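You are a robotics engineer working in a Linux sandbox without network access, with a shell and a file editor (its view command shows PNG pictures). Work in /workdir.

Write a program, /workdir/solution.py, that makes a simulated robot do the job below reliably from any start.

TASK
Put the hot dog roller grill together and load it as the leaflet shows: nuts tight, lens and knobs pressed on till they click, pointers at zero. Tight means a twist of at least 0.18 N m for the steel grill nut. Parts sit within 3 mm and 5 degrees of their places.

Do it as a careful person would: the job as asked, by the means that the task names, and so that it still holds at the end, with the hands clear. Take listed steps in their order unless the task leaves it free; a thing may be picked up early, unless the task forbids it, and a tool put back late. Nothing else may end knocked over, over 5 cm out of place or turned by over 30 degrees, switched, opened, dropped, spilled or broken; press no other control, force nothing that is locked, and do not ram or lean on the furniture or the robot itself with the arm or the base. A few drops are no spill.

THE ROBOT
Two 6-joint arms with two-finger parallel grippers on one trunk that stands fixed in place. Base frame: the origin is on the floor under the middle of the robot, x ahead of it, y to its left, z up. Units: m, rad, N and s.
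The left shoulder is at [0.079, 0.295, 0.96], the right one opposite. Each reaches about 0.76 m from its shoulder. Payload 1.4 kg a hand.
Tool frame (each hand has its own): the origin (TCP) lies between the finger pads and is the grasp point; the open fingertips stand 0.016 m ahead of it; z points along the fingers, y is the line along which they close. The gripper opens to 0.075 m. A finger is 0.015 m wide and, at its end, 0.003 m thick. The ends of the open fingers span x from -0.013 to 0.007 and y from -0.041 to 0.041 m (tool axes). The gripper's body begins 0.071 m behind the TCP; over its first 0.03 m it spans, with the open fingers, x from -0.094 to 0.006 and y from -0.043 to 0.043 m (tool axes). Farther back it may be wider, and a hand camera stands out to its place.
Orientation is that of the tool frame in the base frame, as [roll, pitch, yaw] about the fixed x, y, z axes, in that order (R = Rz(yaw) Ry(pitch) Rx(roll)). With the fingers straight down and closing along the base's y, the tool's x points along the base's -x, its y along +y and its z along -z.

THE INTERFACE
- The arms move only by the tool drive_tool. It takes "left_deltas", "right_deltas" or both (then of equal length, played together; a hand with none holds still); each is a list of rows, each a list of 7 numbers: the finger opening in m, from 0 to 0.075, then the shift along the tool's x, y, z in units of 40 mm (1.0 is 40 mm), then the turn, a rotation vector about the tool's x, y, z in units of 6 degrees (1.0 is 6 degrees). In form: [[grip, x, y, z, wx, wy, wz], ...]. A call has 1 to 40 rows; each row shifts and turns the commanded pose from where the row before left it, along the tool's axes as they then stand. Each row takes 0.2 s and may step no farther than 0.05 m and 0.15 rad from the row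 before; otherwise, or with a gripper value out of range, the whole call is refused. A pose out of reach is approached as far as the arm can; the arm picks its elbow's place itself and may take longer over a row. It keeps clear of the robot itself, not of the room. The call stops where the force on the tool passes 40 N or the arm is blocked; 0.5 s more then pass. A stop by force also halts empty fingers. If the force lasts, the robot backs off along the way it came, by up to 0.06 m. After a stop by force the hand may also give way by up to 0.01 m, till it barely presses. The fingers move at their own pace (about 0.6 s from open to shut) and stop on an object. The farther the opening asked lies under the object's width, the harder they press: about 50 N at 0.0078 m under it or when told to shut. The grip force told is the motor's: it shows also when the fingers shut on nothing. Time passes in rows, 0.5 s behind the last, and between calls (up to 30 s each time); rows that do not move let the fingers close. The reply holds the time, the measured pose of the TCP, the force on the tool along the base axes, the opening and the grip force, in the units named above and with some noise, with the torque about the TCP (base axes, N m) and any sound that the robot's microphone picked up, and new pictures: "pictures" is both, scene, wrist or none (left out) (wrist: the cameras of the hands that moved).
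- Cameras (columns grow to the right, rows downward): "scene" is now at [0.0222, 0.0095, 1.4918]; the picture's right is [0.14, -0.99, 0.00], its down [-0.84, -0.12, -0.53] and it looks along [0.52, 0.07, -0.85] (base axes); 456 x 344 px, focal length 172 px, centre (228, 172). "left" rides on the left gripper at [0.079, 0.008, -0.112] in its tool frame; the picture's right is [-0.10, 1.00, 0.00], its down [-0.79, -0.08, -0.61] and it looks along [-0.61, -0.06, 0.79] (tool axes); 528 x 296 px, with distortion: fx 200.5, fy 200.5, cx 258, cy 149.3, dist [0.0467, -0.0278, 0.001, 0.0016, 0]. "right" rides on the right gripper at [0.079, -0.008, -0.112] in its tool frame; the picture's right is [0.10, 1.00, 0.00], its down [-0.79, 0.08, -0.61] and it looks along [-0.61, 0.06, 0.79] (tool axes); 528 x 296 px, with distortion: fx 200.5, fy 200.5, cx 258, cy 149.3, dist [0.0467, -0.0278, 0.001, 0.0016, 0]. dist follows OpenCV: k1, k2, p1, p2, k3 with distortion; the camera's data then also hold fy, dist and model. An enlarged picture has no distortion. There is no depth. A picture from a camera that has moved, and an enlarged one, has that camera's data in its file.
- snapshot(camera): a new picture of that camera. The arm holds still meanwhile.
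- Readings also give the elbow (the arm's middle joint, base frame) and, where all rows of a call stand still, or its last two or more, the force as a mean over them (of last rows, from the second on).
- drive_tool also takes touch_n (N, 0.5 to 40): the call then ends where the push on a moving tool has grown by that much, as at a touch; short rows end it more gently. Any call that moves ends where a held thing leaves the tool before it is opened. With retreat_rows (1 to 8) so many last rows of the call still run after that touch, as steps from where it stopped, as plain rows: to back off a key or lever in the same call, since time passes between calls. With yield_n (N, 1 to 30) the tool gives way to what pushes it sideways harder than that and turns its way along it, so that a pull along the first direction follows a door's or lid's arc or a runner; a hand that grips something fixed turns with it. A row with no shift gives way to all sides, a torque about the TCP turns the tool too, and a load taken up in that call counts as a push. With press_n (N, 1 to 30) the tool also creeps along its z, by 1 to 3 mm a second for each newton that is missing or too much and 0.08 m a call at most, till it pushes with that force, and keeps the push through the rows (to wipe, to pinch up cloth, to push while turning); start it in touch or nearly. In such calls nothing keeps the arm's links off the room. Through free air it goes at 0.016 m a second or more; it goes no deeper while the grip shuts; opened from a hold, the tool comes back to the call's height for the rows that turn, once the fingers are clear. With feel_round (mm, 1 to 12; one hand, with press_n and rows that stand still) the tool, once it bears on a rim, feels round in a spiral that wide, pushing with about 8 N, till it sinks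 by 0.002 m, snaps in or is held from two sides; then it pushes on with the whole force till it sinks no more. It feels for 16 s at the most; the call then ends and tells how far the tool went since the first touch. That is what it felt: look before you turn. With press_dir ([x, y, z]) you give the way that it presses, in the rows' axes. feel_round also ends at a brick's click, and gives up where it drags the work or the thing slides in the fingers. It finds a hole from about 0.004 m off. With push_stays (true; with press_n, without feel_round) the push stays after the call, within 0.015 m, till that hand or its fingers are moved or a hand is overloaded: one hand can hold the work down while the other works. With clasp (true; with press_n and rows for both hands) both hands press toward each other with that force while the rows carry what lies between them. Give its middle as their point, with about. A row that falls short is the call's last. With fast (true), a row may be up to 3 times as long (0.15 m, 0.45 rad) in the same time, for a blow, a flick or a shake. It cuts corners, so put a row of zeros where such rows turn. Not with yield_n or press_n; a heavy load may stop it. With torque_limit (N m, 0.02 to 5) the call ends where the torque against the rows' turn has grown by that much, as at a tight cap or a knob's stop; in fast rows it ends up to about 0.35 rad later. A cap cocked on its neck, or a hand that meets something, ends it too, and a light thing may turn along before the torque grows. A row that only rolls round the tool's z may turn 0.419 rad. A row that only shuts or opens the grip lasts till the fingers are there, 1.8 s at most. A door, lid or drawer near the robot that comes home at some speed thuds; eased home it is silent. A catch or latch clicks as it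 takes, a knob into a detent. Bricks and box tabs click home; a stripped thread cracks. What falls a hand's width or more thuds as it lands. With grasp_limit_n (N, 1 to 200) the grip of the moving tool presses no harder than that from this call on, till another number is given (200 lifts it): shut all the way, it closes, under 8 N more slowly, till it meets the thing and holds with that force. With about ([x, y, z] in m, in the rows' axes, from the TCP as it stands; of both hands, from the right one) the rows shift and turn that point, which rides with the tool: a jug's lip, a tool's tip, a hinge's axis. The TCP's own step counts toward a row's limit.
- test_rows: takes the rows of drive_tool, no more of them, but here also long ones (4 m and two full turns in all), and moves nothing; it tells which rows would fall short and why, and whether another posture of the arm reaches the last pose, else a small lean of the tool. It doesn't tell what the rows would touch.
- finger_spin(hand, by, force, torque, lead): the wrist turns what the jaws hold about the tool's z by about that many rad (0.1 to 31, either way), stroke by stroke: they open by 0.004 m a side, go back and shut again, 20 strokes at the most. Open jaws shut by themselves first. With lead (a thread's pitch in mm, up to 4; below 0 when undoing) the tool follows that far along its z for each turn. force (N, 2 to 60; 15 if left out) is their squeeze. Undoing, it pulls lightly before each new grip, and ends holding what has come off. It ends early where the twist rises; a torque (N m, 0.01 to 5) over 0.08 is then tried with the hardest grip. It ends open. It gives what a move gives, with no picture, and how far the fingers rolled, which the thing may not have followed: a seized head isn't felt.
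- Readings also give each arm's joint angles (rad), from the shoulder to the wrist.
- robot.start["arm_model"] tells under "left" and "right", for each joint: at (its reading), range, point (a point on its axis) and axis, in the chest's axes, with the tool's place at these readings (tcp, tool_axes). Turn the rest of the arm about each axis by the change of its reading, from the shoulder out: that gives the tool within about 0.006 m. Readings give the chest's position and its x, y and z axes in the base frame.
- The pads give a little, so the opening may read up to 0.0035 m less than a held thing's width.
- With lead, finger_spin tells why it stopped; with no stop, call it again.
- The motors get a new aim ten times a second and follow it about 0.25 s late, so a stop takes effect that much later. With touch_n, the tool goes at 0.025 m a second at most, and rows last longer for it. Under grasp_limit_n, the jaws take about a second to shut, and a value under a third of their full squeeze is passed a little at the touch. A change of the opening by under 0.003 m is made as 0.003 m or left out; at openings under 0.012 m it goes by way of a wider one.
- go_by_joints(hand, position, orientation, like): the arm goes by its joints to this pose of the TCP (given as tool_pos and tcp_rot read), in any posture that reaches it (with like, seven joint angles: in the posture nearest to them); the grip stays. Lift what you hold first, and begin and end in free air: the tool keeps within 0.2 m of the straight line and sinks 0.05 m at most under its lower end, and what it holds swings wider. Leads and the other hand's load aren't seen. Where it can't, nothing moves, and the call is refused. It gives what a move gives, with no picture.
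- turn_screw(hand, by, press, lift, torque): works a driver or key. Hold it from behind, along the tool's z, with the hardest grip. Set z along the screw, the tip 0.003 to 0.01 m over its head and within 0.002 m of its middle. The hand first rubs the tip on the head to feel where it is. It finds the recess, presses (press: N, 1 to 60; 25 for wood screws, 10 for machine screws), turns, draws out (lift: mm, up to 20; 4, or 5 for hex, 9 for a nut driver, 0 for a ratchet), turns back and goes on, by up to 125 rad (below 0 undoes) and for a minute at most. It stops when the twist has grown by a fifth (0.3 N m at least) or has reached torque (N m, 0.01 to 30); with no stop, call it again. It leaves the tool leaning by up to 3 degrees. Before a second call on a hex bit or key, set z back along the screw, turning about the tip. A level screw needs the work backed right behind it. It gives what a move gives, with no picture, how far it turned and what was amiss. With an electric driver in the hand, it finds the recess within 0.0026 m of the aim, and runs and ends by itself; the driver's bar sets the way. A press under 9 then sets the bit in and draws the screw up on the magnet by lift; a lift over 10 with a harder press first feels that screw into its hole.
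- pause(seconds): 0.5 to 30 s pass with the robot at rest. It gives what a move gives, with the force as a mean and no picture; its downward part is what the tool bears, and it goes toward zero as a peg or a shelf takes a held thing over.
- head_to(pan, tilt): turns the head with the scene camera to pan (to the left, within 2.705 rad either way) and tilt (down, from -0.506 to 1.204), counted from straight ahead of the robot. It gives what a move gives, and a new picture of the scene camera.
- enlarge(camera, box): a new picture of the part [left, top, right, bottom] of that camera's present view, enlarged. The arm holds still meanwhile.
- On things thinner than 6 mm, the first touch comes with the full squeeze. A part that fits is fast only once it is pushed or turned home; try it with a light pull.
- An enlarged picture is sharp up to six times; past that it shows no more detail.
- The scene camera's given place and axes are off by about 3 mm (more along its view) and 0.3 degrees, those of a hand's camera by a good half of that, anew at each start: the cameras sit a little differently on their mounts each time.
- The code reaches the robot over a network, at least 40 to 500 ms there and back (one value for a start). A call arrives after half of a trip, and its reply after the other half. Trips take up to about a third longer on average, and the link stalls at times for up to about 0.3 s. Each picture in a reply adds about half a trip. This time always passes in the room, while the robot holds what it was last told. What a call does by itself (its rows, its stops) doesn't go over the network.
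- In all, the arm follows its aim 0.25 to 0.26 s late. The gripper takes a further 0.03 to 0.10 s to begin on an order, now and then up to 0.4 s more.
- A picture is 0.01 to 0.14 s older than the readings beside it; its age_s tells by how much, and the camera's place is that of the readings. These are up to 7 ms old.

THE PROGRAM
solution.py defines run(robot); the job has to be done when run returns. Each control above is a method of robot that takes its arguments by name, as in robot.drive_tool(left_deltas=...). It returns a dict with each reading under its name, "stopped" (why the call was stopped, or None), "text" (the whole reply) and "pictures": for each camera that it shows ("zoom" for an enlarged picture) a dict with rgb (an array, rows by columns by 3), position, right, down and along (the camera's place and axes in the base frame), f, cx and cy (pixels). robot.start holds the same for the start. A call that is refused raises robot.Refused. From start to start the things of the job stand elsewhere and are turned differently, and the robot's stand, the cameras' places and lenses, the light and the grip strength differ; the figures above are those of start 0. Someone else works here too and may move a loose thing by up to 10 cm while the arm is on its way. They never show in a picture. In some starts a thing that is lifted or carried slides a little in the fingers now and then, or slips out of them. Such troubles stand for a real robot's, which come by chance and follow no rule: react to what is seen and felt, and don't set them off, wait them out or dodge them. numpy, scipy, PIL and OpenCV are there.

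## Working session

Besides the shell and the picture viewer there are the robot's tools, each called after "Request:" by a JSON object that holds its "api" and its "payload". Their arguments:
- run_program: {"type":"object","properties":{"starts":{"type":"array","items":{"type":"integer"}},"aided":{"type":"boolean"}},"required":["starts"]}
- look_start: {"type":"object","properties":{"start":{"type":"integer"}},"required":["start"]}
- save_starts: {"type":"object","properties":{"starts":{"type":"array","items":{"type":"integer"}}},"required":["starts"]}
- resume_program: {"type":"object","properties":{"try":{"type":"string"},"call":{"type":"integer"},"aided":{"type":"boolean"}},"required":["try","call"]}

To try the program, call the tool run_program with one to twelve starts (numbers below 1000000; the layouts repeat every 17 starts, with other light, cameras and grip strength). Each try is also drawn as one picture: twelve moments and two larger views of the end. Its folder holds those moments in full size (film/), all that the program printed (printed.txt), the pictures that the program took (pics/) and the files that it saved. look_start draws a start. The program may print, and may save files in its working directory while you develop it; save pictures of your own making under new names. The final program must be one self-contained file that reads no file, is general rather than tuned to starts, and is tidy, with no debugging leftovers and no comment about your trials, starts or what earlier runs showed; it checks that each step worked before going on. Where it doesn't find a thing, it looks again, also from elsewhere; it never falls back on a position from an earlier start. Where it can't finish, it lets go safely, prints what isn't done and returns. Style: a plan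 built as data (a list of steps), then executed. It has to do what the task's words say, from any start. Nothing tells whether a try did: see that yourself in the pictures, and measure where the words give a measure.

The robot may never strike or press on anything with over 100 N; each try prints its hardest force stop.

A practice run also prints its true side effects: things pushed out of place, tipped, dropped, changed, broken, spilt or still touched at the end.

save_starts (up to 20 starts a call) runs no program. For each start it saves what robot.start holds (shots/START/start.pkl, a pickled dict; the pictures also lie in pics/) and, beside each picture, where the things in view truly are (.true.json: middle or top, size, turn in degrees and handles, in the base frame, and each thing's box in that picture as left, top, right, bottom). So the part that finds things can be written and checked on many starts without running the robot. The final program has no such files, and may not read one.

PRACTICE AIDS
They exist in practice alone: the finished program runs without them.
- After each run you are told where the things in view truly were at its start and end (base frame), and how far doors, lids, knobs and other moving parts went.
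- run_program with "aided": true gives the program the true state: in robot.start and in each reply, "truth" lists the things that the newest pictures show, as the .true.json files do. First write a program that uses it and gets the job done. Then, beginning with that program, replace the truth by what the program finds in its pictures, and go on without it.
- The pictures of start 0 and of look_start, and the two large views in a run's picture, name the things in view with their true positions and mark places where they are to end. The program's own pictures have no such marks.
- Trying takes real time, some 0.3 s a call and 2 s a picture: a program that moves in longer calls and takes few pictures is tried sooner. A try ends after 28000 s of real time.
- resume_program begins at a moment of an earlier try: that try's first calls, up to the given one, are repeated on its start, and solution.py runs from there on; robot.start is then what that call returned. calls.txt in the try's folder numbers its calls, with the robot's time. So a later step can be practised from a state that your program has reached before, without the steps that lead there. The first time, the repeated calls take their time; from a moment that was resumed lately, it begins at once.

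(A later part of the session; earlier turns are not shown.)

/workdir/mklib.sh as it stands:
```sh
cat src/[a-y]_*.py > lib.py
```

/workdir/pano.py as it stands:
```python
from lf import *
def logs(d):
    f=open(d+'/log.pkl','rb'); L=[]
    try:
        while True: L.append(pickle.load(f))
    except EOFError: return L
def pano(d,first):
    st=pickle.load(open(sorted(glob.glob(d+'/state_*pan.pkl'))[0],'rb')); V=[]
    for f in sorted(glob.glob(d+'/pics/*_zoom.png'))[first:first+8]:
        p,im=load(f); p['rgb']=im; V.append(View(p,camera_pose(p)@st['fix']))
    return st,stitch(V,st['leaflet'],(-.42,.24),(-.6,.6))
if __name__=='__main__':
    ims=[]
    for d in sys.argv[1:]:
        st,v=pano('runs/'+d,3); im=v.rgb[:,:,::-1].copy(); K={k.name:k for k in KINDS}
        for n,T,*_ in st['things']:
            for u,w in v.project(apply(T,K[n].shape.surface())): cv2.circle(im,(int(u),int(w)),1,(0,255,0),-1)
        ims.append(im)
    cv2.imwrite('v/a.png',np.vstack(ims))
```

```bash
cd /workdir && cat src/g_arm.py src/h_head.py src/k_plan.py exp/common.py exp/rec.py exp/e13.py
```

```text
# ---------------------------------------------------------------- an arm, and what is known of its true pose

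class Trouble(Exception):
    """A step went wrong in a way that another try may mend."""


class Arm:
    """Moves one arm. A Kalman filter keeps the errors of its readings, of its camera's seat and of its grasp."""

    JOINTS, PLAY, BASE, MOUNT, GRIP = (slice(i, i + 6) for i in range(0, 30, 6))
    PLAY_SPREAD = np.array([0.1, 0.12, 0.15, 0.2, 0.2, 0.2]) * DEG
    BACKLASH = 0.12 * DEG

    def __init__(self, robot, side):
        self.robot, self.side = robot, side
        self.x, self.P = np.zeros(30), np.zeros((30, 30))
        self.P[self.JOINTS, self.JOINTS] = np.diag(np.array([0.8, 1.2, 1.5, 2.5, 2.5, 2.5]) * DEG) ** 2
        self.P[self.PLAY, self.PLAY] = np.diag(self.PLAY_SPREAD) ** 2
        self.P[self.BASE, self.BASE] = spread(5, 0.6)
        self.P[self.MOUNT, self.MOUNT] = spread(2.2, 0.25)
        self.reading = self.aim = self.read(robot.start)
        self.q, self.lash, self.lead = inverse(side, self.reading)[0], 0.0, np.zeros(6)
        self.sounds = ""
        self.note(robot.start)
        self.wide = View(robot.start["pictures"][side])
        self.mount = inv(self.reading) @ self.wide.camera
        self.opening, self.held, self.grip, self.calibrated = 0.075, None, np.eye(4), False

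    # -- what it knows

    def read(self, reply):
        return pose(Rotation.from_euler("xyz", reply[self.side + "_tcp_rot"]).as_matrix(),
                    reply[self.side + "_tool_pos"])

    def note(self, reply):
        """Take in the readings of a reply."""
        self.reply, self.reading = reply, self.read(reply)
        self.width, self.squeeze = (reply[self.side + key] for key in ("_gripper_width", "_gripper_force"))
        self.sounds += str(reply.get("heard", ""))
        self.force, self.moment = (np.array(reply[self.side + key]) for key in ("_contact_force", "_moment"))
        q = inverse(self.side, self.reading)[0]
        self.lash = np.clip(self.lash - (q[0] - self.q[0]), -self.BACKLASH, self.BACKLASH)
        kept = np.exp(-0.015 - norm(q - self.q) / (60 * DEG))
        scale = np.ones(30)
        scale[self.PLAY] = kept
        self.q, self.x, self.P = q, self.x * scale, self.P * np.outer(scale, scale)
        self.P[self.PLAY, self.PLAY] += np.diag(self.PLAY_SPREAD) ** 2 * (1 - kept ** 2)

    def base(self, x):
        return nudged(at(*shoulder(self.side)), x[..., self.BASE]) @ at(*-shoulder(self.side))

    def tool(self, x=None):
        x = self.x if x is None else x
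        q = self.q + x[..., self.JOINTS] + x[..., self.PLAY] + self.lash * np.eye(6)[0]
        return self.base(x) @ forward(self.side, q)

    def camera(self, x=None):
        x = self.x if x is None else x
        return self.tool(x) @ nudged(self.mount, x[..., self.MOUNT])

    def in_hand(self, x=None):
        return nudged(self.grip, (self.x if x is None else x)[..., self.GRIP])

    def load(self, x=None):
        return self.tool(x) @ self.in_hand(x)

    def shape(self):
        return Shape().add(arm_shape(self.side, self.q + self.x[self.JOINTS], self.width), self.base(self.x))

    def set_grip(self, grip, covariance):
        self.grip, self.x[self.GRIP], self.P[self.GRIP], self.P[:, self.GRIP] = grip, 0, 0, 0
        self.P[self.GRIP, self.GRIP] = covariance

    def solve(self, T):
        """The readings of the joints at which the tool truly lies at T, and the room left in the arm's range."""
        q, _ = inverse(self.side, inv(self.base(self.x)) @ T)
        q = q - self.x[self.JOINTS] - self.x[self.PLAY]
        stretch = (UPPER_ARM + FOREARM) * (1 - np.cos((q[..., 2] - ELBOW_ZERO).clip(0) / 2))
        room = np.minimum(stretch, 0.1 * np.minimum(q - JOINT_MIN, JOINT_MAX - q).min(axis=-1))
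        return q, np.minimum(room, _)

    # -- what it sees

    def view(self, points, most=4.0):
        self.wide.camera = self.camera()
        reply = self.robot.enlarge(camera=self.side, box=zoom_box(self.wide, points, most))
        return View(reply["pictures"]["zoom"], self.camera())

    def screens(self, margin=2 * MM):
        held = [(self.held.kind.shape, self.load(), margin)] if self.held else []
        return [(hand_shape(self.width), self.tool(), margin), *held]

    def observe(self, shape, place, views, slack, screens=(), least=0.4, riding=True, **search):
        """Fit a shape whose pose is place(state) to views, and learn from where it lies. Returns the fit or None."""
        start, camera = self.x.copy(), self.camera()

        def seen(x):
            x = x + np.r_[np.zeros((1, 30)), 1e-6 * np.eye(30)]
            T = np.broadcast_to(camera @ inv(self.camera(x)) @ place(x) if riding else place(x), (31, 4, 4))
            H = offset(T[0], T[1:]).T / 1e-6
            return T[0], H, H @ self.P @ H.T + slack

        prior, H, S = seen(start)
        fit = locate(shape, prior, S, views, screens, **search)
        if fit.share < least or fit.count < 12:
            return None
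        for _ in range(3):
            T, H, S = seen(self.x)
            gain = self.P @ H.T @ np.linalg.inv(S)
            self.x = start + gain @ (offset(T, fit.T) + H @ (self.x - start))
        self.P = self.P - gain @ (S - np.linalg.inv(np.linalg.inv(fit.covariance) + 1e-3 * np.linalg.inv(S))) @ gain.T
        if riding:
            fit.T = self.camera() @ inv(camera) @ fit.T
            for view in views:
                view.camera = self.camera()
        return fit

    # -- how it moves

    def drive(self, aims, **options):
        """Send the aim through the given poses. Raises Trouble where the robot stops or the load is gone."""
        poses = [self.aim]
        for aim in aims:
            way = offset(poses[-1], aim)
            count = int(max(norm(way[:3]) / 0.045, norm(way[3:]) / 0.145)) + 1
            poses += list(nudged(poses[-1], np.outer(np.arange(1, count + 1) / count, way)))
        for i in range(0, len(poses) - 1, 40):
            part = np.array(poses[i:i + 41])
            steps = offset(np.eye(4), inv(part[:-1]) @ part[1:]) / np.repeat((0.04, 6 * DEG), 3)
            rows = np.c_[np.full(len(steps), self.opening), steps].tolist()
            self.note(self.robot.drive_tool(**{self.side + "_deltas": rows}, **options))
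            self.aim = part[-1]
            if self.reply["stopped"]:
                self.aim, self.lead = self.reading, np.zeros(6)
                raise Trouble(self.reply["stopped"])
            if self.held and not self.grips(self.held.kind):
                raise Trouble(f"the {self.held.kind.name} is loose in the fingers")

    def grips(self, kind):
        return max(0.8, kind.width - 5) < self.width / MM < kind.width + 4 and self.squeeze > 1

    def swing(self, path, pace=0.025):
        """Go through the given joint angles, starting and ending gently."""
        path = np.array([inverse(self.side, self.aim)[0], *[q + self.give(q) for q in path]])
        fine = np.concatenate([np.linspace(a, b, 30) for a, b in zip(path, path[1:])])
        poses = forward(self.side, fine)
        steps = offset(poses[:-1], poses[1:])
        run = np.r_[0, np.cumsum(np.maximum(norm(steps[:, :3]) / pace, norm(steps[:, 3:]) / (4 * pace)) + 1e-9)]
        speeds = np.arange(int(run[-1]) + 5) + 1.0
        speeds = np.minimum(3, np.minimum(speeds, speeds[::-1]))
        marks = np.cumsum(speeds) / speeds.sum() * run[-1]
        self.lead = np.zeros(6)
        self.drive(forward(self.side, np.array([np.interp(marks, run, joint) for joint in fine.T]).T))

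    def aim_for(self, T, push=(0, 0, 0), twist=(0, 0, 0)):
        """The aim that brings the tool to T, bears its load and presses with push and twist, as the joints are soft."""
        q = self.solve(T)[0]
        ahead = q[0] - self.q[0] - self.lash
        q[0] += self.BACKLASH * np.sign(ahead) if abs(ahead) > 0.03 * DEG else -self.lash
        give = self.give(q, np.r_[push, twist])
        q = inverse(self.side, nudged(forward(self.side, q), self.lead))[0] + give
        return forward(self.side, np.clip(q, JOINT_MIN + (0, 0, 0.3, 0, 0, 0), JOINT_MAX))

    def give(self, q, wrench=np.zeros(6)):
        """How far the joints give way to the load and to a force and torque that the tool exerts."""
        if self.held:
            lift = self.held.kind.weight * EZ
            wrench = wrench + np.r_[lift, np.cross(forward(self.side, q)[:3, :3] @ self.in_hand()[:3, 3], lift)]
        return jacobian(self.side, q).T @ wrench / JOINT_STIFFNESS

    def move(self, T, pace=0.012, push=(0, 0, 0), twist=(0, 0, 0), **options):
        """Take the tool straight to T. Returns the nudge by which it misses T."""
        way = offset(self.aim, self.aim_for(T, push, twist))
        count = int(max(norm(way[:3]) / pace, norm(way[3:]) / (5 * pace))) + 1
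        self.drive(nudged(self.aim, np.outer(np.arange(1, count + 1) / count, way)), **options)
        return offset(self.tool(), T)

    def follow(self, poses, push=(0, 0, 0), twist=(0, 0, 0), **options):
        """Take the tool through the poses. Returns the nudge by which it misses the last one."""
        self.drive(np.array([self.aim_for(T, push, twist) for T in poses]), **options)
        return offset(self.tool(), poses[-1])

    def above(self, T, height):
        """The pose of the tool that high over T, drawn in toward the shoulder where the arm is too short for it."""
        T = shifted(T, height * unit(EZ - T[2, 1] * T[:3, 1]))
        inward = unit((shoulder(self.side) - T[:3, 3]) * (1, 1, 0))
        return shifted(T, np.clip(0.004 - self.solve(T)[1], 0, 0.3 * height) * inward)

    def settle(self, T, sideways=1.0, upward=1.5, turned=0.6, tries=6):
        """Take the tool to T and correct it until it rests there within so many mm and degrees."""
        for _ in range(tries):
            miss = self.move(T)
            if norm(miss[:2]) < sideways * MM and abs(miss[2]) < upward * MM and norm(miss[3:]) < turned * DEG:
                return True
            self.lead += 0.7 * miss.clip(-0.012, 0.012)
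        return False

    def relax(self):
        """Stop pushing: aim at where the tool is."""
        self.lead = np.zeros(6)
        way = offset(self.aim, forward(self.side, self.q + self.give(self.q)))
        self.drive(nudged(self.aim, np.outer((0.3, 0.6, 0.85, 1), way)))

    def jaws(self, opening, **options):
        self.opening = float(np.clip(opening, 0, 0.075))
        self.drive(self.aim[None], **options)


# ---------------------------------------------------------------- the head camera

class Head:
    """The scene camera. Its pictures define the frame of the work, levelled by the grill."""

    def __init__(self, robot):
        self.robot, self.fix = robot, np.eye(4)
        self.wide = View(robot.start["pictures"]["scene"])

    def take(self, picture):
        return View(picture, camera_pose(picture) @ self.fix)

    def snapshot(self):
        self.wide = self.take(self.robot.snapshot(camera="scene")["pictures"]["scene"])
        return self.wide

    def face(self, point):
        d = point - self.wide.camera[:3, 3]
        reply = self.robot.head_to(pan=float(np.arctan2(d[1], d[0])),
                                   tilt=float(min(np.arctan2(-d[2], norm(d[:2])), 1.2)))
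        self.wide = self.take(reply["pictures"]["scene"])

    def view(self, points):
        if self.wide.holds(self.wide.project(points), 0).mean() < 0.7:
            self.face(points.mean(axis=0))
        return self.take(self.robot.enlarge(camera="scene", box=zoom_box(self.wide, points, 6))["pictures"]["zoom"])

    def tiles(self, leaflet):
        """Enlarged pictures of the table before and beside the leaflet."""
        square = np.c_[tuple(grid((-0.16, 0, 0.16), (-0.17, 0, 0.17), [0]))]
        return [self.view(apply(leaflet, square + (x, y, 0))) for y in (-0.45, -0.15, 0.15, 0.45) for x in (-0.24, 0.04)]

    def find_leaflet(self, grill):
        """The pose of the leaflet, which stands behind the grill."""
        behind = grill @ at(x=0.12)
        view = self.view(padded(apply(behind, LEAFLET.corners[0]), 0.03))
        return locate(LEAFLET, behind, spread((15, 10, 0.2), (0.1, 0.1, 4), behind), [view], [(GRILL, grill, 0)]).T

    def find_grill(self):
        """The pose of the grill: the red patch that its edges fit best. None if there is none."""
        wide = self.snapshot()
        red, green, blue = np.moveaxis(wide.rgb.astype(float) + 1, -1, 0)
        mask = cv2.morphologyEx((red > 2.3 * green).astype(np.uint8), cv2.MORPH_CLOSE, np.ones((5, 5)))
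        _, _, stats, centres = cv2.connectedComponentsWithStats(mask)
        for i in 1 + np.argsort(-stats[1:, cv2.CC_STAT_AREA])[:3]:
            middle = wide.at_height(centres[i], TABLE_Z + 0.04)
            view = self.view(padded(middle, 0.2))
            x, y = grid(*[np.arange(-0.07, 0.071, 0.005)] * 2)
            best = []
            for yaw in np.arctan2(middle[1], middle[0]) + np.arange(-90, 91, 3) * DEG:
                poses = at(middle[0] + x, middle[1] + y, TABLE_Z) @ turn(EZ, yaw)
                score = rate_poses(GRILL, poses, [view], reach=3, spacing=25)
                best.append((score.max(), poses[score.argmax()]))
            fits = [locate(GRILL, T, spread((5, 5, 4), (0.3, 0.3, 2)), [view])
                    for _, T in sorted(best, key=lambda b: -b[0])[:3]]
            fit = max(fits, key=lambda f: f.share)
            if fit.share > 0.45:
                view = self.view(apply(fit.T, np.concatenate(GRILL.corners)))
                T = refine(GRILL, fit.T, [view], level(fit.T, TABLE_Z), spread((5, 5, 4), (0.3, 0.3, 2))).T
                change = level(T, TABLE_Z) @ inv(T)
                self.fix = self.fix @ inv(view.camera) @ change @ view.camera
                self.wide.camera = change @ self.wide.camera
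                return level(T, TABLE_Z)
        return None


# ---------------------------------------------------------------- the plan

@dataclass
class Step:
    """Put a part of a kind at a place in the grill's frame (mm, degrees), and fasten it."""
    name: str
    kind: Kind
    place: tuple
    fasten: object = None
    drop: float = 0  # how far over its place it is let go


def make_plan():
    sides = ("left", 1), ("right", -1)
    return [
        Step("drip pan", PAN, (BED_X, 0, DECK_Z, 90)),
        *[Step(f"roller {i + 1}", ROLLER, (x, 0, AXLE_Z, 90)) for i, x in enumerate(SLOT_XS[::-1])],
        *[Step(f"{side} axle cover", COVER, (BED_X, j * STUD_Y, WALL_Z, 0)) for side, j in sides],
        *[Step(f"{side} nut", NUT, (BED_X, j * STUD_Y, WALL_Z + COVER_HEIGHT, 0), Job.tighten) for side, j in sides],
        Step("lens", LENS, (SHAFT_X, 0, DECK_Z, 0), Job.press),
        *[Step(f"{side} knob", KNOB, (SHAFT_X, j * SHAFT_Y, DECK_Z, 0), Job.press) for side, j in sides],
        Step("splash guard", GUARD, (BRACKET_X, 0, DECK_Z, 90)),
        *[Step(f"wiener {i + 1}", WIENER, (x - 15, 0, 90.7, 90), drop=8) for i, x in enumerate(SLOT_XS[:0:-1])],
    ]


def carry_out(job, step):
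    home = job.scene.grill @ at(*np.multiply(step.place[:3], MM)) @ turn(EZ, step.place[3] * DEG)
    thing = job.persist(step.name, job.put, step.kind, home, step.drop * MM)
    if step.fasten:
        return job.persist(step.name, step.fasten, job, thing, home)


def which(robot):
    import glob
    for f in glob.glob('/workdir/shots/*/start.pkl'):
        s=pickle.load(open(f,'rb'))
        if norm(np.subtract(s['left_tool_pos'],robot.start['left_tool_pos']))+norm(s['pictures']['scene']['position']-np.array(robot.start['pictures']['scene']['position']))<0.0015: return int(f.split('/')[-2])
def snap(job,arm,name,pts):
    v=arm.view(pts); cv2.imwrite(f'z_{LOG[0].n:04d}_{name}.jpg',v.rgb[:,:,::-1]); return v
def hsnap(job,name,pts):
    v=job.head.view(pts); cv2.imwrite(f'z_{LOG[0].n:04d}_{name}.jpg',v.rgb[:,:,::-1]); return v
def traced(cls,name,before=None,after=None):
    f=getattr(cls,name)
    def g(self,*a,**k):
        if before: log(N(),'>>',name,before(self,*a,**k))
        r=f(self,*a,**k)
        if after: log(N(),'<<',name,after(self,r,*a,**k))
        return r
    setattr(cls,name,g)
def tilt(T): return np.arccos(-T[2,2])/DEG
traced(Job,'pick',lambda j,g,*a:f'{g.thing.kind.name} {g.arm.side} cost {g.cost:.1f} hold {F(g.hold[:3,3]*1e3,0)} tilt {tilt(g.hold):.0f} lean {lean(g.tool):.0f} '+show(j,g.thing.T))
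traced(Job,'pull',lambda j,p:f'{p.thing.kind.name} {p.arm.side} cost {p.cost:.1f} tilt {tilt(p.start):.0f} push {p.push} '+show(j,p.thing.T)+' way '+F(p.way*1e3,0)+' to '+show(j,p.end),lambda j,r,p:show(j,p.thing.T))
traced(Job,'relay',lambda j,r:f'{r.first.thing.kind.name} {r.first.arm.side}->{r.second.arm.side} cost {r.cost:.1f} to '+show(j,r.tool@inv(r.first.hold)))
traced(Job,'find_again',None,lambda j,r,t:f'{t.kind.name} {r} '+show(j,t.T))
traced(Job,'lower',None,lambda j,r,arm,*a:f'{r} '+show(j,arm.load()))
traced(Job,'recover',lambda j:'')
_check=Job.check
def check(self,arm,thing,home):
    r=_check(self,arm,thing,home); fit=LAST['fit']; v,cam=LAST['views'][0]; overlay(v,thing.kind.shape,fit.T,self.screens(arm,[thing]),f'{LOG[0].n:04d}_check {fit.share:.2f}')
    log(N(),'<< check',thing.kind.name,f'share {fit.share:.2f} n {fit.count} off',F(offset(LAST['prior'],fit.T)*U),'sd',F(np.sqrt(np.diag(fit.covariance))*U,2)); return r
Job.check=check
_follow=Arm.follow
def follow(self,poses,*a,**k):
    r=_follow(self,poses,*a,**k); log(N(),'  fo',self.side[0],len(poses),'miss',F(r*U),'F',F(self.force),'M',F(self.moment,2),f'w {self.width*1e3:.1f} f {self.squeeze:.0f}'); return r
Arm.follow=follow
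def go(job,steps):
    for step in steps:
        checkpoint(job,step.name.replace(' ','_')); log(N(),'== STEP',step.name,f't {LOG[0].t:.0f} cpu {time.process_time():.0f}')
        r=carry_out(job,step)
        if r: print(step.name,F(r,2) if isinstance(r,list) else r)
    for a in job.arms: job.travel(a,PARKED)
    checkpoint(job,'end'); hsnap(job,'end',padded(H(job,0,0,60)[:3,3],0.16))
import pickle, time, os
np.set_printoptions(precision=2,suppress=True,linewidth=200)
U=np.array([1e3]*3+[57.3]*3)
LOG=[]
def log(*a):
    with open('trace.txt','a') as f: print(*a,file=f)
def F(v,d=1): return '['+' '.join(f'{x:.{d}f}' for x in np.ravel(v))+']'
class Rec:
    def __init__(s,robot):
        s.r=robot; s.start=robot.start; s.Refused=robot.Refused; s.f=open('log.pkl','wb'); s.n=0; s.dump('start',{},robot.start); s.t=0; s.job=None; s.base=0; LOG.append(s)
    def dump(s,name,k,r):
        d={a:b for a,b in r.items() if a!='pictures'}
        d['pictures']={c:{a:b for a,b in p.items() if a!='rgb'} for c,p in r.get('pictures',{}).items()}
        pickle.dump((s.n,name,k,d),s.f); s.f.flush()
    def __getattr__(s,name):
        if name.startswith('__'): raise AttributeError(name)
        def call(**k):
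            r=getattr(s.r,name)(**k); s.n+=1; s.dump(name,k,r); s.t=r.get('t',s.t)
            if r.get('stopped'): log(f'#{s.n} STOPPED',r['stopped'])
            if r.get('heard'): log(f'#{s.n} HEARD',r['heard'])
            return r
        return call
def N(): return f'#{LOG[0].n}'
def overlay(view,shape,T,screens,name):
    im=cv2.resize(view.rgb[:,:,::-1],None,fx=1.5,fy=1.5,interpolation=cv2.INTER_CUBIC)
    P=view.visible(shape,T,screens,5)[0]
    for u,v in (view.project(apply(T,P))+0.5)*1.5-0.5: cv2.circle(im,(int(round(u*4)),int(round(v*4))),3,(0,255,0),-1,cv2.LINE_AA,2)
    cv2.putText(im,name,(3,14),0,.5,(255,255,0),1); cv2.imwrite(f'o_{name.split()[0]}.jpg',im,[cv2.IMWRITE_JPEG_QUALITY,88])
def shape_name(shape): return 'grill' if shape is GRILL else next((k.name.split()[-1] for k in KINDS if k.shape is shape),'fingers')
_locate=locate
LAST={}
def locate(shape,prior,cov,views,screens=(),**k):
    fit=_locate(shape,prior,cov,views,screens,**k); LAST.update(fit=fit,prior=prior,T=fit.T.copy(),views=[(v,v.camera.copy()) for v in views]); return fit
_observe=Arm.observe
def observe(self,shape,place,views,slack,screens=(),*a,**k):
    tool=self.tool(); t0=time.process_time(); r=_observe(self,shape,place,views,slack,screens,*a,**k); fit=LAST['fit']
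    name=f'{LOG[0].n:04d}_{shape_name(shape)}'
    for i,(v,cam) in enumerate(LAST['views']):
        keep=v.camera; v.camera=cam; overlay(v,shape,LAST['T'],screens,name+'b'*i+f' {fit.share:.2f}'); v.camera=keep
    log(N(),'SEE',self.side[0],shape_name(shape),'ok' if r else 'FAIL',f'share {fit.share:.2f} n {fit.count} off',F(offset(LAST['prior'],LAST['T'])*U),'sd',F(np.sqrt(np.diag(fit.covariance))*U,2),'tool',F(offset(tool,self.tool())*U),f'{time.process_time()-t0:.1f}s')
    return r
Arm.observe=observe
_move=Arm.move
def move(self,T,*a,**k):
    way=offset(self.tool(),T); r=_move(self,T,*a,**k)
    log(N(),'  mv',self.side[0],'way',F((way*U)[:3],0),'miss',F(offset(self.tool(),T)*U),'lead',F((self.lead*U)[:3],0),'F',F(self.force),'M',F(self.moment,2),f'w {self.width*1e3:.1f}'+(' push '+F(k['push']) if 'push' in k else ''))
    return r
Arm.move=move
_swing=Arm.swing
def swing(self,path,*a,**k):
    _swing(self,path,*a,**k); log(N(),' swing',self.side[0],'q',F(self.q/DEG,0),'miss',F(offset(self.reading,self.aim)*U),f't {LOG[0].t:.0f}')
Arm.swing=swing
_jaws=Arm.jaws
def jaws(self,o,**k):
    tool=self.tool(); _jaws(self,o,**k); log(N(),' jaws',self.side[0],f'{o*1e3:.1f} -> {self.width*1e3:.1f} f {self.reply[self.side+"_gripper_force"]:.0f} moved',F(offset(tool,self.tool())*U),'F',F(self.force))
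Arm.jaws=jaws
def H(job,x,y,z,yaw=0): return job.scene.grill@at(x*MM,y*MM,z*MM)@turn(EZ,yaw*DEG)
def show(job,T): L=inv(job.scene.grill)@T; return F(L[:3,3]*1e3)+f' yaw {heading(L)/DEG:.1f}'
def say(*a): print(*a); log(N(),'==',*a)
def dump_state(job,name):
    pickle.dump(dict(grill=job.scene.grill,leaflet=job.scene.leaflet,fixtures=[(next((k.name for k in KINDS if k.stand is s),None),T) for s,T in job.scene.fixtures[2:]],things=[(t.kind.name,t.T,t.doubt,t.placed) for t in job.scene.things],fix=job.head.fix,
        arms=[dict({k:getattr(a,k) for k in ('x','P','aim','q','lash','lead','opening','grip','calibrated','mount','reading')},held=job.scene.things.index(a.held) if a.held else None) for a in job.arms]),open(name,'wb'))

def checkpoint(job,name): dump_state(job,f'state_{LOG[0].n+getattr(LOG[0],"base",0)}_{name}.pkl')
def restore(robot,path):
    st=pickle.load(open(path,'rb')); now=robot.start; s0=int(path.split('_start')[1].split('/')[0]); robot.base=int(path.split('state_')[1].split('_')[0])
    first=pickle.load(open(os.path.dirname(path)+'/first.pkl','rb')); robot.start=first; job=Job(robot); robot.start=now
    K={k.name:k for k in KINDS}; sc=job.scene=Scene(st['grill'],st['leaflet']); sc.fixtures+=[(K[n].stand,T) for n,T in st['fixtures']]; sc.things=[Thing(K[n],*r) for n,*r in st['things']]
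    job.head.fix=st['fix']; job.head.wide.camera=job.head.wide.camera@st['fix']
    for a,d in zip(job.arms,st['arms']):
        held=d.pop('held'); a.__dict__.update(d); a.held=None if held is None else sc.things[held]
        x,P=a.x.copy(),a.P.copy(); a.note(now); a.x,a.P=x,P
    pickle.dump(first,open('first.pkl','wb')); return job
def begin(robot):
    pickle.dump(robot.start,open('first.pkl','wb')); return Job(robot)
def run(robot):
    robot=Rec(robot); job=begin(robot); job.survey(); sc=job.scene
    say([sum(t.kind is k for t in sc.things) for k in KINDS]); go(job,make_plan())
```

```bash
cd /workdir && cat src/i_scene.py; cat pm.sh; ls; ls runs | tail -30
```

```text
# ---------------------------------------------------------------- the scene

NEIGHBOURS = neighbours_shape()


@dataclass(eq=False)
class Thing:
    kind: Kind
    T: np.ndarray
    doubt: np.ndarray  # covariance of T
    placed: bool = False


class Scene:
    """Where everything is believed to be."""

    def __init__(self, grill, leaflet):
        self.grill, self.leaflet, self.things = grill, leaflet, []
        self.fixtures = [(LEAFLET, leaflet), (NEIGHBOURS, leaflet)]

    def loose(self, kind):
        return [thing for thing in self.things if thing.kind is kind and not thing.placed]

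    def solids(self, but=()):
        things = [(thing.kind.shape, thing.T) for thing in self.things if thing not in but]
        return [(GRILL, self.grill), *self.fixtures, *things]

    @contextmanager
    def supposing(self, thing, T, *shapes):
        """For a while, the thing lies at T and further shapes are in the way."""
        before = thing.T, self.fixtures
        thing.T, self.fixtures = T, self.fixtures + [(shape, np.eye(4)) for shape in shapes]
        try:
            yield
        finally:
            thing.T, self.fixtures = before

    def gap(self, points, most, but=()):
        """For each set of points, its least distance from the table and from all that stands on it."""
        flat = points.reshape(-1, 3)
        gaps = np.minimum(flat[:, 2] - TABLE_Z + MM, most)
        for shape, T in self.solids(but):
            corners = apply(T, np.concatenate(shape.corners))
            near = np.flatnonzero(flat[:, 2] < corners[:, 2].max() + most)
            gaps[near] = np.minimum(gaps[near], shape.gap(apply(inv(T), flat[near]), most))
        return gaps.reshape(points.shape[:-1]).min(axis=-1, initial=most)

    def room(self, thing, poses, most):
        """The room beside a thing at each of many poses on the table."""
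        return self.gap(apply(shifted(poses, most * EZ), thing.kind.shape.surface()), most, [thing])

    def clearance(self, arm, q, opening, most=0.008, but=()):
        """The room around the arm and what it holds, at each set of joint readings."""
        elbow, wrist, tool = (arm.base(arm.x) @ T for T in links(arm.side, q + arm.x[arm.JOINTS] + arm.x[arm.PLAY]))
        parts = [(apply(tool, finger_points(opening)), 0), (apply(tool, body_points(opening)), 0.008),
                 (np.linspace(elbow[:, :3, 3], wrist[:, :3, 3], 6, axis=1), 0.045)]
        if arm.held and arm.held not in but:
            parts.append((apply(tool @ arm.in_hand(), arm.held.kind.shape.surface()), 0))
        return np.min([self.gap(points, most + bulk, [arm.held, *but]) - bulk for points, bulk in parts], axis=0)

    def spots(self, height=0.0, but=()):
        """Points at a height over the table, 3 mm apart, where nothing known stands."""
        x, y = np.arange(-0.37, 0.19, 0.003), np.arange(-0.53, 0.53, 0.003)
        spots = apply(self.leaflet, np.c_[tuple(grid(x, y, [height]))])
        for shape, T in self.solids()[:2]:
            spots = spots[shape.gap(apply(inv(T), spots + 0.02 * EZ), 0.01) > 0.005]
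        for thing in self.things:
            spots = spots if thing in but else spots[~covered(thing.kind, thing.T, spots)]
        return spots

    def places(self, thing):
        """Poses on the table around a thing at which it would lie clear of all else."""
        x, y, yaw = grid(*[np.arange(-0.18, 0.181, 0.015)] * 2, np.arange(0, thing.kind.period or 1, 15) * DEG)
        places = at(x + thing.T[0, 3], y + thing.T[1, 3], TABLE_Z) @ turn(EZ, yaw)
        places = places[(inv(self.leaflet) @ places)[:, 0, 3] > thing.kind.face[0] * MM - 0.34]
        corners = apply(shifted(places, 0.008 * EZ), np.concatenate(thing.kind.shape.corners)[:8])
        places = places[self.gap(corners, 0.008, [thing]) > 0.006]
        return places[self.room(thing, places, 0.008) > 0.006]


# ---------------------------------------------------------------- planning

def route(scene, arm, goal):
    """A way in joint space to the goal that draws the arm up and in as far as it needs to stay clear."""
    ends = np.array([arm.q, goal])
    drawn_in = (READY - ends) * (0, 1, 1, 1, 1, 0)
    best = None
    for shares in itertools.product((0, 0.2, 0.45, 0.8), repeat=2):
        if best and sum(shares) > best[0]:
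            continue
        path = np.array([ends[0], *(ends + drawn_in * np.array(shares)[:, None]), ends[1]])
        q = np.concatenate([np.linspace(a, b, n, endpoint=False) for a, b, n in zip(path, path[1:], (4, 22, 4))])
        tools = forward(arm.side, np.r_[ends, q])[:, :3, 3]
        wanted = np.minimum(0.035, 0.004 + 0.3 * norm(tools[2:, None] - tools[:2]).min(axis=1))
        short = (wanted - scene.clearance(arm, q, max(arm.opening, arm.width), 0.035)).clip(0)
        cost = sum(shares) + ((short / 0.005) ** 2).sum()
        if not best or cost < best[0]:
            best = cost, path[1:]
    return best[1]


def rate_tools(scene, arm, tools, opening, lift, but=(), least=3):
    """The cost of bringing the open hand down to each of many poses; infinite where it can't be done."""
    flat = tools.reshape(-1, 4, 4)
    q, room = arm.solve(flat)
    room = np.minimum(room, arm.solve(shifted(flat, lift * MM * EZ))[1] + 0.003) / MM
    costs = np.full(len(flat), np.inf)
    rows = np.flatnonzero(room > least)
    for part in np.array_split(rows, len(rows) // 300 + 1) if len(rows) else ():
        clear = scene.clearance(arm, q[part], opening * MM, but=but) / MM
        costs[part] = np.where(clear > 0.3, 0.1 * (6 - clear).clip(0) ** 2, np.inf) + 25 / room[part]
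    return costs.reshape(tools.shape[:-2])


def lean(tools):
    """How far (degrees) the line between the fingers is from level."""
    return np.abs(np.arcsin(tools[..., 2, 1].clip(-1, 1))) / DEG


def cheapest(tools, costs):
    """For each hold (the last axis of costs), its best pose of the tool and the cost of that."""
    tools, costs = tools.reshape(-1, *tools.shape[-3:]), costs.reshape(-1, costs.shape[-1])
    best = costs.argmin(axis=0), np.arange(costs.shape[1])
    return tools[best], costs[best]


def rate_drops(scene, arm, thing, home, holds):
    """For each hold, the best pose of the tool with the thing at home, and its cost."""
    kind, held = thing.kind, arm.held
    tools = home @ kind.twins[:, None] @ holds
    with scene.supposing(thing, home):
        arm.held = None
        costs = rate_tools(scene, arm, tools, kind.width + 5, kind.entry + 8)
        arm.held = held
    return cheapest(tools, costs + (lean(tools) / 25) ** 2)


def rate_picks(scene, arm, thing, holds):
    """For each hold, the best pose of the tool on the thing where it lies, and its cost."""
    kind = thing.kind
    pads = pose(p=apply(holds, [(0, 0, 0.01)])[:, 0])
    gripped = thing.T @ kind.twins[:, None, None] @ pads @ kind.twists[:, None] @ inv(pads)
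    tools = gripped @ holds
    costs = rate_tools(scene, arm, tools, kind.width + 2 * kind.play, 20) + (lean(tools) / 20) ** 2
    costs += (norm(offset(np.eye(4), kind.twists))[:, None] / (15 * DEG)) ** 2
    twisted = np.isfinite(costs) & (norm(offset(np.eye(4), kind.twists)) > DEG)[:, None]
    costs[twisted] += np.where(scene.room(thing, gripped[twisted], 5 * MM) > 0, 0, np.inf)
    return cheapest(tools, costs)


def short_of_middle(holds):
    """How far each hold lies from the middle of the thing, toward the side from which the hand comes."""
    return np.einsum("ij,ij->i", holds[:, :3, 3], unit(holds[:, :3, 0] * (1, 1, 0)))


def rate_holds(holds):
    """Holds near the middle of a thing and from above are the surer ones."""
    return (short_of_middle(holds) / 0.04) ** 2 + (np.arccos(-holds[:, 2, 2]) / (35 * DEG)) ** 2


@dataclass
class Choice:
    """The holds among which an arm may choose, and what each costs."""
    arm: Arm
    holds: np.ndarray
    costs: np.ndarray

    def best(self, count, outer=False):
        """The cheapest holds; with outer, those that leave room for a second hand come first."""
        order = np.argsort(self.costs - 100 * outer * short_of_middle(self.holds))
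        order = order[:min(count, np.isfinite(self.costs).sum())]
        return Choice(self.arm, self.holds[order], self.costs[order])

    def reach(self, kind, poses):
        """For each pose of a thing, the room that is left in the arm's range at the easiest of the holds."""
        return np.array([self.arm.solve(T @ kind.twins[:, None] @ self.holds)[1].max() for T in poses])


@dataclass
class Grasp:
    arm: Arm
    thing: Thing
    hold: np.ndarray
    tool: np.ndarray
    cost: float


@dataclass
class Relay:
    """One hand takes a thing as it can and brings it to a place, where the next takes it as it should."""
    first: Grasp
    tool: np.ndarray
    second: Choice
    in_air: bool
    cost: float


@dataclass
class Pull:
    """A shut fingertip comes down at the tool pose start and draws a thing along by the shift way, to the pose end."""
    arm: Arm
    thing: Thing
    start: np.ndarray
    way: np.ndarray
    push: float
    end: np.ndarray
    cost: float


def least(plans):
    """The cheapest of the plans that can be carried out, or None."""
    return min([plan for plan in plans if plan and np.isfinite(plan.cost)], key=lambda plan: plan.cost, default=None)


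def final_holds(scene, arm, thing, home):
    """The holds with which an arm can put a thing at home."""
    holds = thing.kind.holds
    return Choice(arm, holds, rate_holds(holds) + rate_drops(scene, arm, thing, home, holds)[1]).best(160)


def plan_grasp(scene, thing, choice):
    if not len(choice.holds):
        return None
    tools, costs = rate_picks(scene, choice.arm, thing, choice.holds)
    i = (costs + choice.costs).argmin()
    return least([Grasp(choice.arm, thing, choice.holds[i], tools[i], costs[i] + choice.costs[i])])


def plan_relay(scene, giver, thing, second, in_air):
    """The best way to set a thing down elsewhere on the table, or to pass it from hand to hand in the air."""
    kind = thing.kind
    if not len(second.holds) or (giver is second.arm if in_air else kind.stand):
        return None
    first = Choice(giver, kind.holds, rate_picks(scene, giver, thing, kind.holds)[1] + rate_holds(kind.holds))
    first, taker = first.best(12 if in_air else 40, in_air), second.best(20, in_air)
    if not len(first.holds):
        return None
    x, y, yaw = grid((0.34, 0.4), (-0.06, 0, 0.06), (-20, 0, 20))
    places = at(x, y, TABLE_Z + 0.18) @ turn(EZ, (90 + yaw) * DEG) if in_air else scene.places(thing)
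    reach = np.minimum(first.reach(kind, places), taker.reach(kind, places))
    order = np.argsort(norm(places[:, :2, 3] - thing.T[:2, 3]) - 15 * np.minimum(reach, 0.03))
    relays = []
    for place in places[order[reach[order] > 0.004][:40]]:
        tools, costs = rate_drops(scene, giver, thing, place, first.holds)
        for i in np.argsort(costs + first.costs)[:4 if in_air else 1]:
            if np.isfinite(costs[i]):
                hand = [arm_shape(giver.side, inverse(giver.side, tools[i])[0], kind.width * MM)] * in_air
                with scene.supposing(thing, place, *hand):
                    grasp = plan_grasp(scene, thing, taker)
                if grasp:
                    grasp, cost = plan_grasp(scene, thing, Choice(giver, first.holds[[i]], first.costs[[i]])), grasp.cost
                    relays.append(Relay(grasp, tools[i], second, in_air, first.costs[i] + costs[i] + cost))
        if len(relays) > 11:
            break
    return least(relays)


def fingertip_poses(arm, point, tilts, rolls):
    """Poses of the shut hand, tilted away from the shoulder, with its lowest corner on a point; and their costs."""
    side, tilt, roll = grid((-25, 0, 25), tilts, rolls)
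    toward = np.arctan2(*(point - shoulder(arm.side))[1::-1])
    tools = turn(EZ, toward + side * DEG) @ FINGERS_DOWN @ turn(EY, -tilt * DEG) @ turn(EZ, roll * DEG)
    corners = apply(tools, finger_points(0)[:20])
    lowest = corners[np.arange(len(tools)), corners[..., 2].argmin(axis=1)]
    return shifted(tools, point - lowest), (tilt / 45) ** 4 + (side / 40) ** 2


def drawn(T, catch, way, radius):
    """The poses that a thing passes as it slides on the table, caught at a point of its own and drawn along way."""
    poses, step = [T], way / 8
    for _ in range(8):
        r = T[:3, :3] @ catch
        shift = (radius ** 2 * step + (r @ step) * r) / (radius ** 2 + r @ r)
        T = nudged(T, np.r_[shift, np.cross(r, shift) / radius ** 2])
        poses.append(T)
    return np.array(poses)


def ways_to_draw(arm, thing):
    """Where a fingertip comes down, its way, how hard it presses on top (0 at an edge) and the poses that result."""
    kind, radius = thing.kind, 0.62 * np.hypot(*thing.kind.face[:2]) * MM
    for (*catch, x, y), slant, far in itertools.product(kind.catches, (-15, 0, 15), (0.02, 0.035, 0.05, 0.07, 0.1)):
        point, inward = apply(thing.T, catch), thing.T[:3, :3] @ (x, y, 0)
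        way = far * apply(turn(EZ, slant * DEG), inward if x or y else unit((shoulder(arm.side) - point) * (1, 1, 0)))
        poses = drawn(thing.T, np.multiply(catch, (1, 1, 0)), way, radius)
        if not (x or y):
            yield point, way, 4, poses
        elif poses[-1, :3, :3] @ (x, y, 0) @ way > np.cos(30 * DEG) * far:
            yield point - 0.01 * unit(way), way + 0.008 * unit(way), 0, poses


def plan_pull(scene, arm, thing, final):
    """The pull after which a thing is best to take, or else the one that brings it nearest."""
    kind, options, pulls = thing.kind, [], []
    anyhow = Choice(arm, kind.holds, rate_holds(kind.holds) + 10)
    tilted = Choice(arm, kind.holds, np.abs(np.arccos(-kind.holds[:, 2, 2]) - 35 * DEG)).best(30)
    for point, way, push, poses in ways_to_draw(arm, thing):
        reach = [min(choice.reach(kind, poses[-1:])[0], 0.025) for choice in (final, tilted) if len(choice.holds)]
        options.append((10 * norm(way) + push - np.mean(reach) * 150, point, way, push, poses))
    for cost, point, way, push, poses in sorted(options, key=lambda option: option[0]):
        room = scene.room(thing, poses[1:], 5 * MM).min()
        if room < min(MM, scene.room(thing, poses[:1], 5 * MM)[0]):
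            continue
        tools, costs = fingertip_poses(arm, point, np.arange(20, 66, 5), (-90, -60, 0, 60, 90))
        for shift in (0 * way, way):
            costs = costs + rate_tools(scene, arm, shifted(tools, shift), 0, 15, [thing], 1.5) / 4
        if np.isfinite(costs.min()):
            with scene.supposing(thing, poses[-1]):
                grasp = plan_grasp(scene, thing, final) or plan_grasp(scene, thing, anyhow)
            cost += costs.min() - room / (3 * MM) + (grasp.cost if grasp else 40) / 2
            pulls.append(Pull(arm, thing, tools[costs.argmin()], way, push, poses[-1], cost))
        if len(pulls) == 16:
            break
    return least(pulls)


def plan_fetch(scene, arms, things, home, lenience):
    """The next thing to do to get one of the things into a hand that can put it at home."""
    finals = [final_holds(scene, arm, things[0], home) for arm in arms]
    allowed = min(final.costs.min(initial=np.inf) for final in finals) + lenience
    grasp = least(plan_grasp(scene, thing, final) for thing in things for final in finals)
    if grasp and grasp.cost < allowed + 8:
        return grasp
    ways = list(itertools.product(things, arms, finals))
    relay = least(plan_relay(scene, arm, thing, final, False) for thing, arm, final in ways)
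    if not relay and not grasp:
        relay = least(plan_relay(scene, arm, thing, final, True) for thing, arm, final in ways)
    if relay and relay.cost < allowed + 20:
        return relay
    return least(plan_pull(scene, arm, thing, final) for thing, arm, final in ways if arm is final.arm) or grasp or relay


def plan_strokes(scene, arm, nut):
    """The longest clockwise stroke about a nut's axis that the hand can make, as poses of the tool."""
    tilt, yaw = np.arange(10, 41, 5), np.arange(55, -56, -5)
    toward = np.arctan2(*(nut.T[:3, 3] - shoulder(arm.side))[1::-1]) / DEG
    tools = at(*nut.T[:3, 3]) @ pinch((0, 0, 12), toward + yaw, tilt[:, None], 5)
    able = np.isfinite(rate_tools(scene, arm, tools, 50, 10, [nut], 9))
    runs = [list(run) for row in zip(tools, able) for ok, run in itertools.groupby(zip(*row), lambda p: p[1]) if ok]
    return np.array([tool for tool, _ in max(runs, key=len, default=[])])


# parallel mock
export OMP_NUM_THREADS=1 OPENBLAS_NUM_THREADS=1; sh mklib.sh; echo "$@" | tr ' ' '\n' | timeout 560 xargs -P2 -n1 python3 mock.py 2>&1 | sort -n
armerr.pkl
armerr.py
armfit.py
armfit2.py
armfit3.py
ba0.py
dbg.py
dev.py
exp
feas.py
fitgrill.py
fitparts.py
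gp.pkl
lf.py
lf2.py
lf3.py
lf4.py
lib.py
lib_old.py
mk.sh
mklib.sh
mock.py
mock_more.py
models0.py
models1.py
mont.py
panfit.py
panfit2.py
pano.py
pics
pm.sh
rel.py
rep.py
runs
shots
solution.py
src
src_ctx3
src_ctx4
start0
survey_dev.py
t1.py
t2.py
topview.py
track.py
v
008_start4
008_start9
009_start0
009_start11
009_start6
010_start0
010_start6
011_start0
012_start0
012_start1
012_start10
012_start12
012_start13
012_start15
012_start2
012_start3
012_start5
012_start6
012_start7
013_start7
014_start7
015_start3
015_start7
015_start9
016_start10
016_start11
016_start7
017_start2
017_start6
017_start7
```

```bash
cd /workdir && cp -r src src_ctx5 && for d in runs/017_*; do echo $d; stat -c '%y %n' $d/first.pkl $d/trace.txt $d/printed.txt; tail -1 $d/calls.txt; done; cat panfit.py panfit2.py lf.py; ls runs/017_start6 | grep -v '^o_' | head -40
```

```text
runs/017_start2
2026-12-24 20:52:26.508147559 +0000 runs/017_start2/first.pkl
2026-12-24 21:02:54.822371519 +0000 runs/017_start2/trace.txt
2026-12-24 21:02:54.822371519 +0000 runs/017_start2/printed.txt
237 448.2 s enlarge
runs/017_start6
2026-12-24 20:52:26.482930920 +0000 runs/017_start6/first.pkl
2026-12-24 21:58:10.182492693 +0000 runs/017_start6/trace.txt
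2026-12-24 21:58:10.186492693 +0000 runs/017_start6/printed.txt
1208 2873.2 s drive_tool
runs/017_start7
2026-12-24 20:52:26.434495043 +0000 runs/017_start7/first.pkl
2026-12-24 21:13:00.019320926 +0000 runs/017_start7/trace.txt
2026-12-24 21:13:00.022393639 +0000 runs/017_start7/printed.txt
572 709.9 s drive_tool
from pano import *
import re
np.set_printoptions(precision=2,suppress=True,linewidth=200)
OBS=[]
for d in '017_start6 017_start2 017_start7 015_start7 015_start3 015_start9 016_start7 016_start10 016_start11'.split():
    tr=open(f'runs/{d}/trace.txt').read(); L={n:(name,k,r) for n,name,k,r in logs('runs/'+d)}
    zo=[n for n in L if L[n][0]=='enlarge']; files=sorted(glob.glob(f'runs/{d}/pics/*_zoom.png'),key=lambda f:int(f.split('/')[-1].split('_')[0]))
    ms=list(re.finditer(r'#(\d+) >> pick drip pan (\w+) cost \S+ hold \[(\S+) (\S+) (\S+)\] tilt (\d+)',tr))
    if not ms or len(files)<len(zo[:30]): print('skip',d); continue
    m=ms[-1]; p=np.array(m.groups()[2:5],float); h=m[2]
    hold=PAN.holds[(norm(PAN.holds[:,:3,3]*1e3-p)+np.abs(np.arccos(-PAN.holds[:,2,2])/DEG-int(m[6]))).argmin()]
    ns=[int(a) for a in re.findall(r'#(\d+) SEE \w pan ok',tr) if int(a)>int(m[1])][1:4]
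    for n in ns:
        pic,im=load(files[zo.index(n)]); pic['rgb']=im; r=L[n-1][2]; tool=pose(Rotation.from_euler('xyz',r[h+'_tcp_rot']).as_matrix(),r[h+'_tool_pos'])
        v=View(pic); v.camera=inv(tool@inv(hold))@v.camera; sc=[(hand_shape(.002),hold,.003)]
        f=locate(PAN.shape,np.eye(4),spread(3,2),[v],sc,enough=.9); print(d,n,p,m[6],round(f.share,2),f.count,f.T[:3,3]*1e3)
        if f.share>.45: OBS.append((d,n,v,f.T,sc,hold))
pickle.dump(OBS,open('/tmp/pan.pkl','wb'))
from pano import *
from scipy.optimize import minimize
np.set_printoptions(precision=2,suppress=True,linewidth=200)
OBS=pickle.load(open('/tmp/pan.pkl','rb'))
def shape(p):
    zb,ib,it,zf,jf,zi,ji=p
    s = Shape().box((-85, 85), (-64, 64), (0, 2), False)
    for j in SIGNS:
        s.box((-84, 84), (j * 63.6, j * (65-max(ib,it,0)-.05)), (2, 15.9), False).box((j * 84.6, j * (86-max(ib,it,0)-.05)), (-63, 63), (2, 15.9), False)
        for inward, z in ((ib, zb), (it, 16), (jf, zf)):
            s.line((-81, j * (65 - inward), z), (81, j * (65 - inward), z))
            s.line((j * (86 - inward), -60, z), (j * (86 - inward), 60, z))
    return s
# residuals per model edge, at the fitted pose
for d,n,v,T,sc,hold in OBS:
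    f=refine(PAN.shape,T,[v],T,spread(3,2),sc); P,S,_=v.visible(PAN.shape,f.T,sc,4); px,nr,_=v.normals(apply(f.T,P),S@f.T[:3,:3].T); e,c=v.nearest_edges(px,nr,4)
    dist=norm(apply(f.T,P)-v.camera[:3,3]); key=[(('x%+d'%round(p[0]*1e3)) if abs(s[1])>abs(s[0]) else ('y%+d'%round(p[1]*1e3)))+'z%.0f'%(p[2]*1e3) for p,s in zip(P,S)]
    print(d,n,'eye',apply(inv(f.T),v.camera[:3,3])*1e3,' '.join(f'{k}:{np.median(e[m]*np.sign(nr[m,1]))*np.median(dist[m])/v.f*1e3:+.2f}({c[m].mean():.1f},{m.sum()})' for k in sorted(set(key)) for m in [np.array(key)==k] if m.sum()>5))
d,n,v,T,sc,hold=OBS[2]
im=cv2.resize(np.clip(255*(v.rgb[:,:,::-1]/255.)**.45,0,255).astype(np.uint8),None,fx=3,fy=3,interpolation=cv2.INTER_CUBIC)
for u,w in (v.project(apply(T,v.visible(PAN.shape,T,sc,14)[0]))+.5)*3-.5: cv2.circle(im,(int(u),int(w)),1,(0,255,0),-1)
cv2.imwrite('v/a.png',im[250:])
import sys,json,pickle,glob,numpy as np,cv2
from lib import *
def G_of(n):
    tr=json.load(open(f'/workdir/shots/{n}/pics/000_scene.true.json'))['things']
    g=[t for t in tr if t['name']=='roller grill'][0]; return at(*g['centre'][:2],0.74)@turn(EZ,(g['yaw']+90)*DEG)
def load(f):
    d=json.load(open(f[:-3]+'json')); return d,cv2.imread(f)[:,:,::-1]
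if __name__=='__main__':
    print(load('runs/012_start15/pics/006_zoom.png')[0])
    import mont
calls.txt
film
film.png
first.pkl
log.pkl
pics
printed.txt
solution.py
state_110_roller_3.pkl
state_134_roller_4.pkl
state_14_drip_pan.pkl
state_157_roller_5.pkl
state_184_left_axle_cover.pkl
state_224_right_axle_cover.pkl
state_306_left_nut.pkl
state_50_roller_1.pkl
state_819_right_nut.pkl
state_88_roller_2.pkl
trace.txt
```

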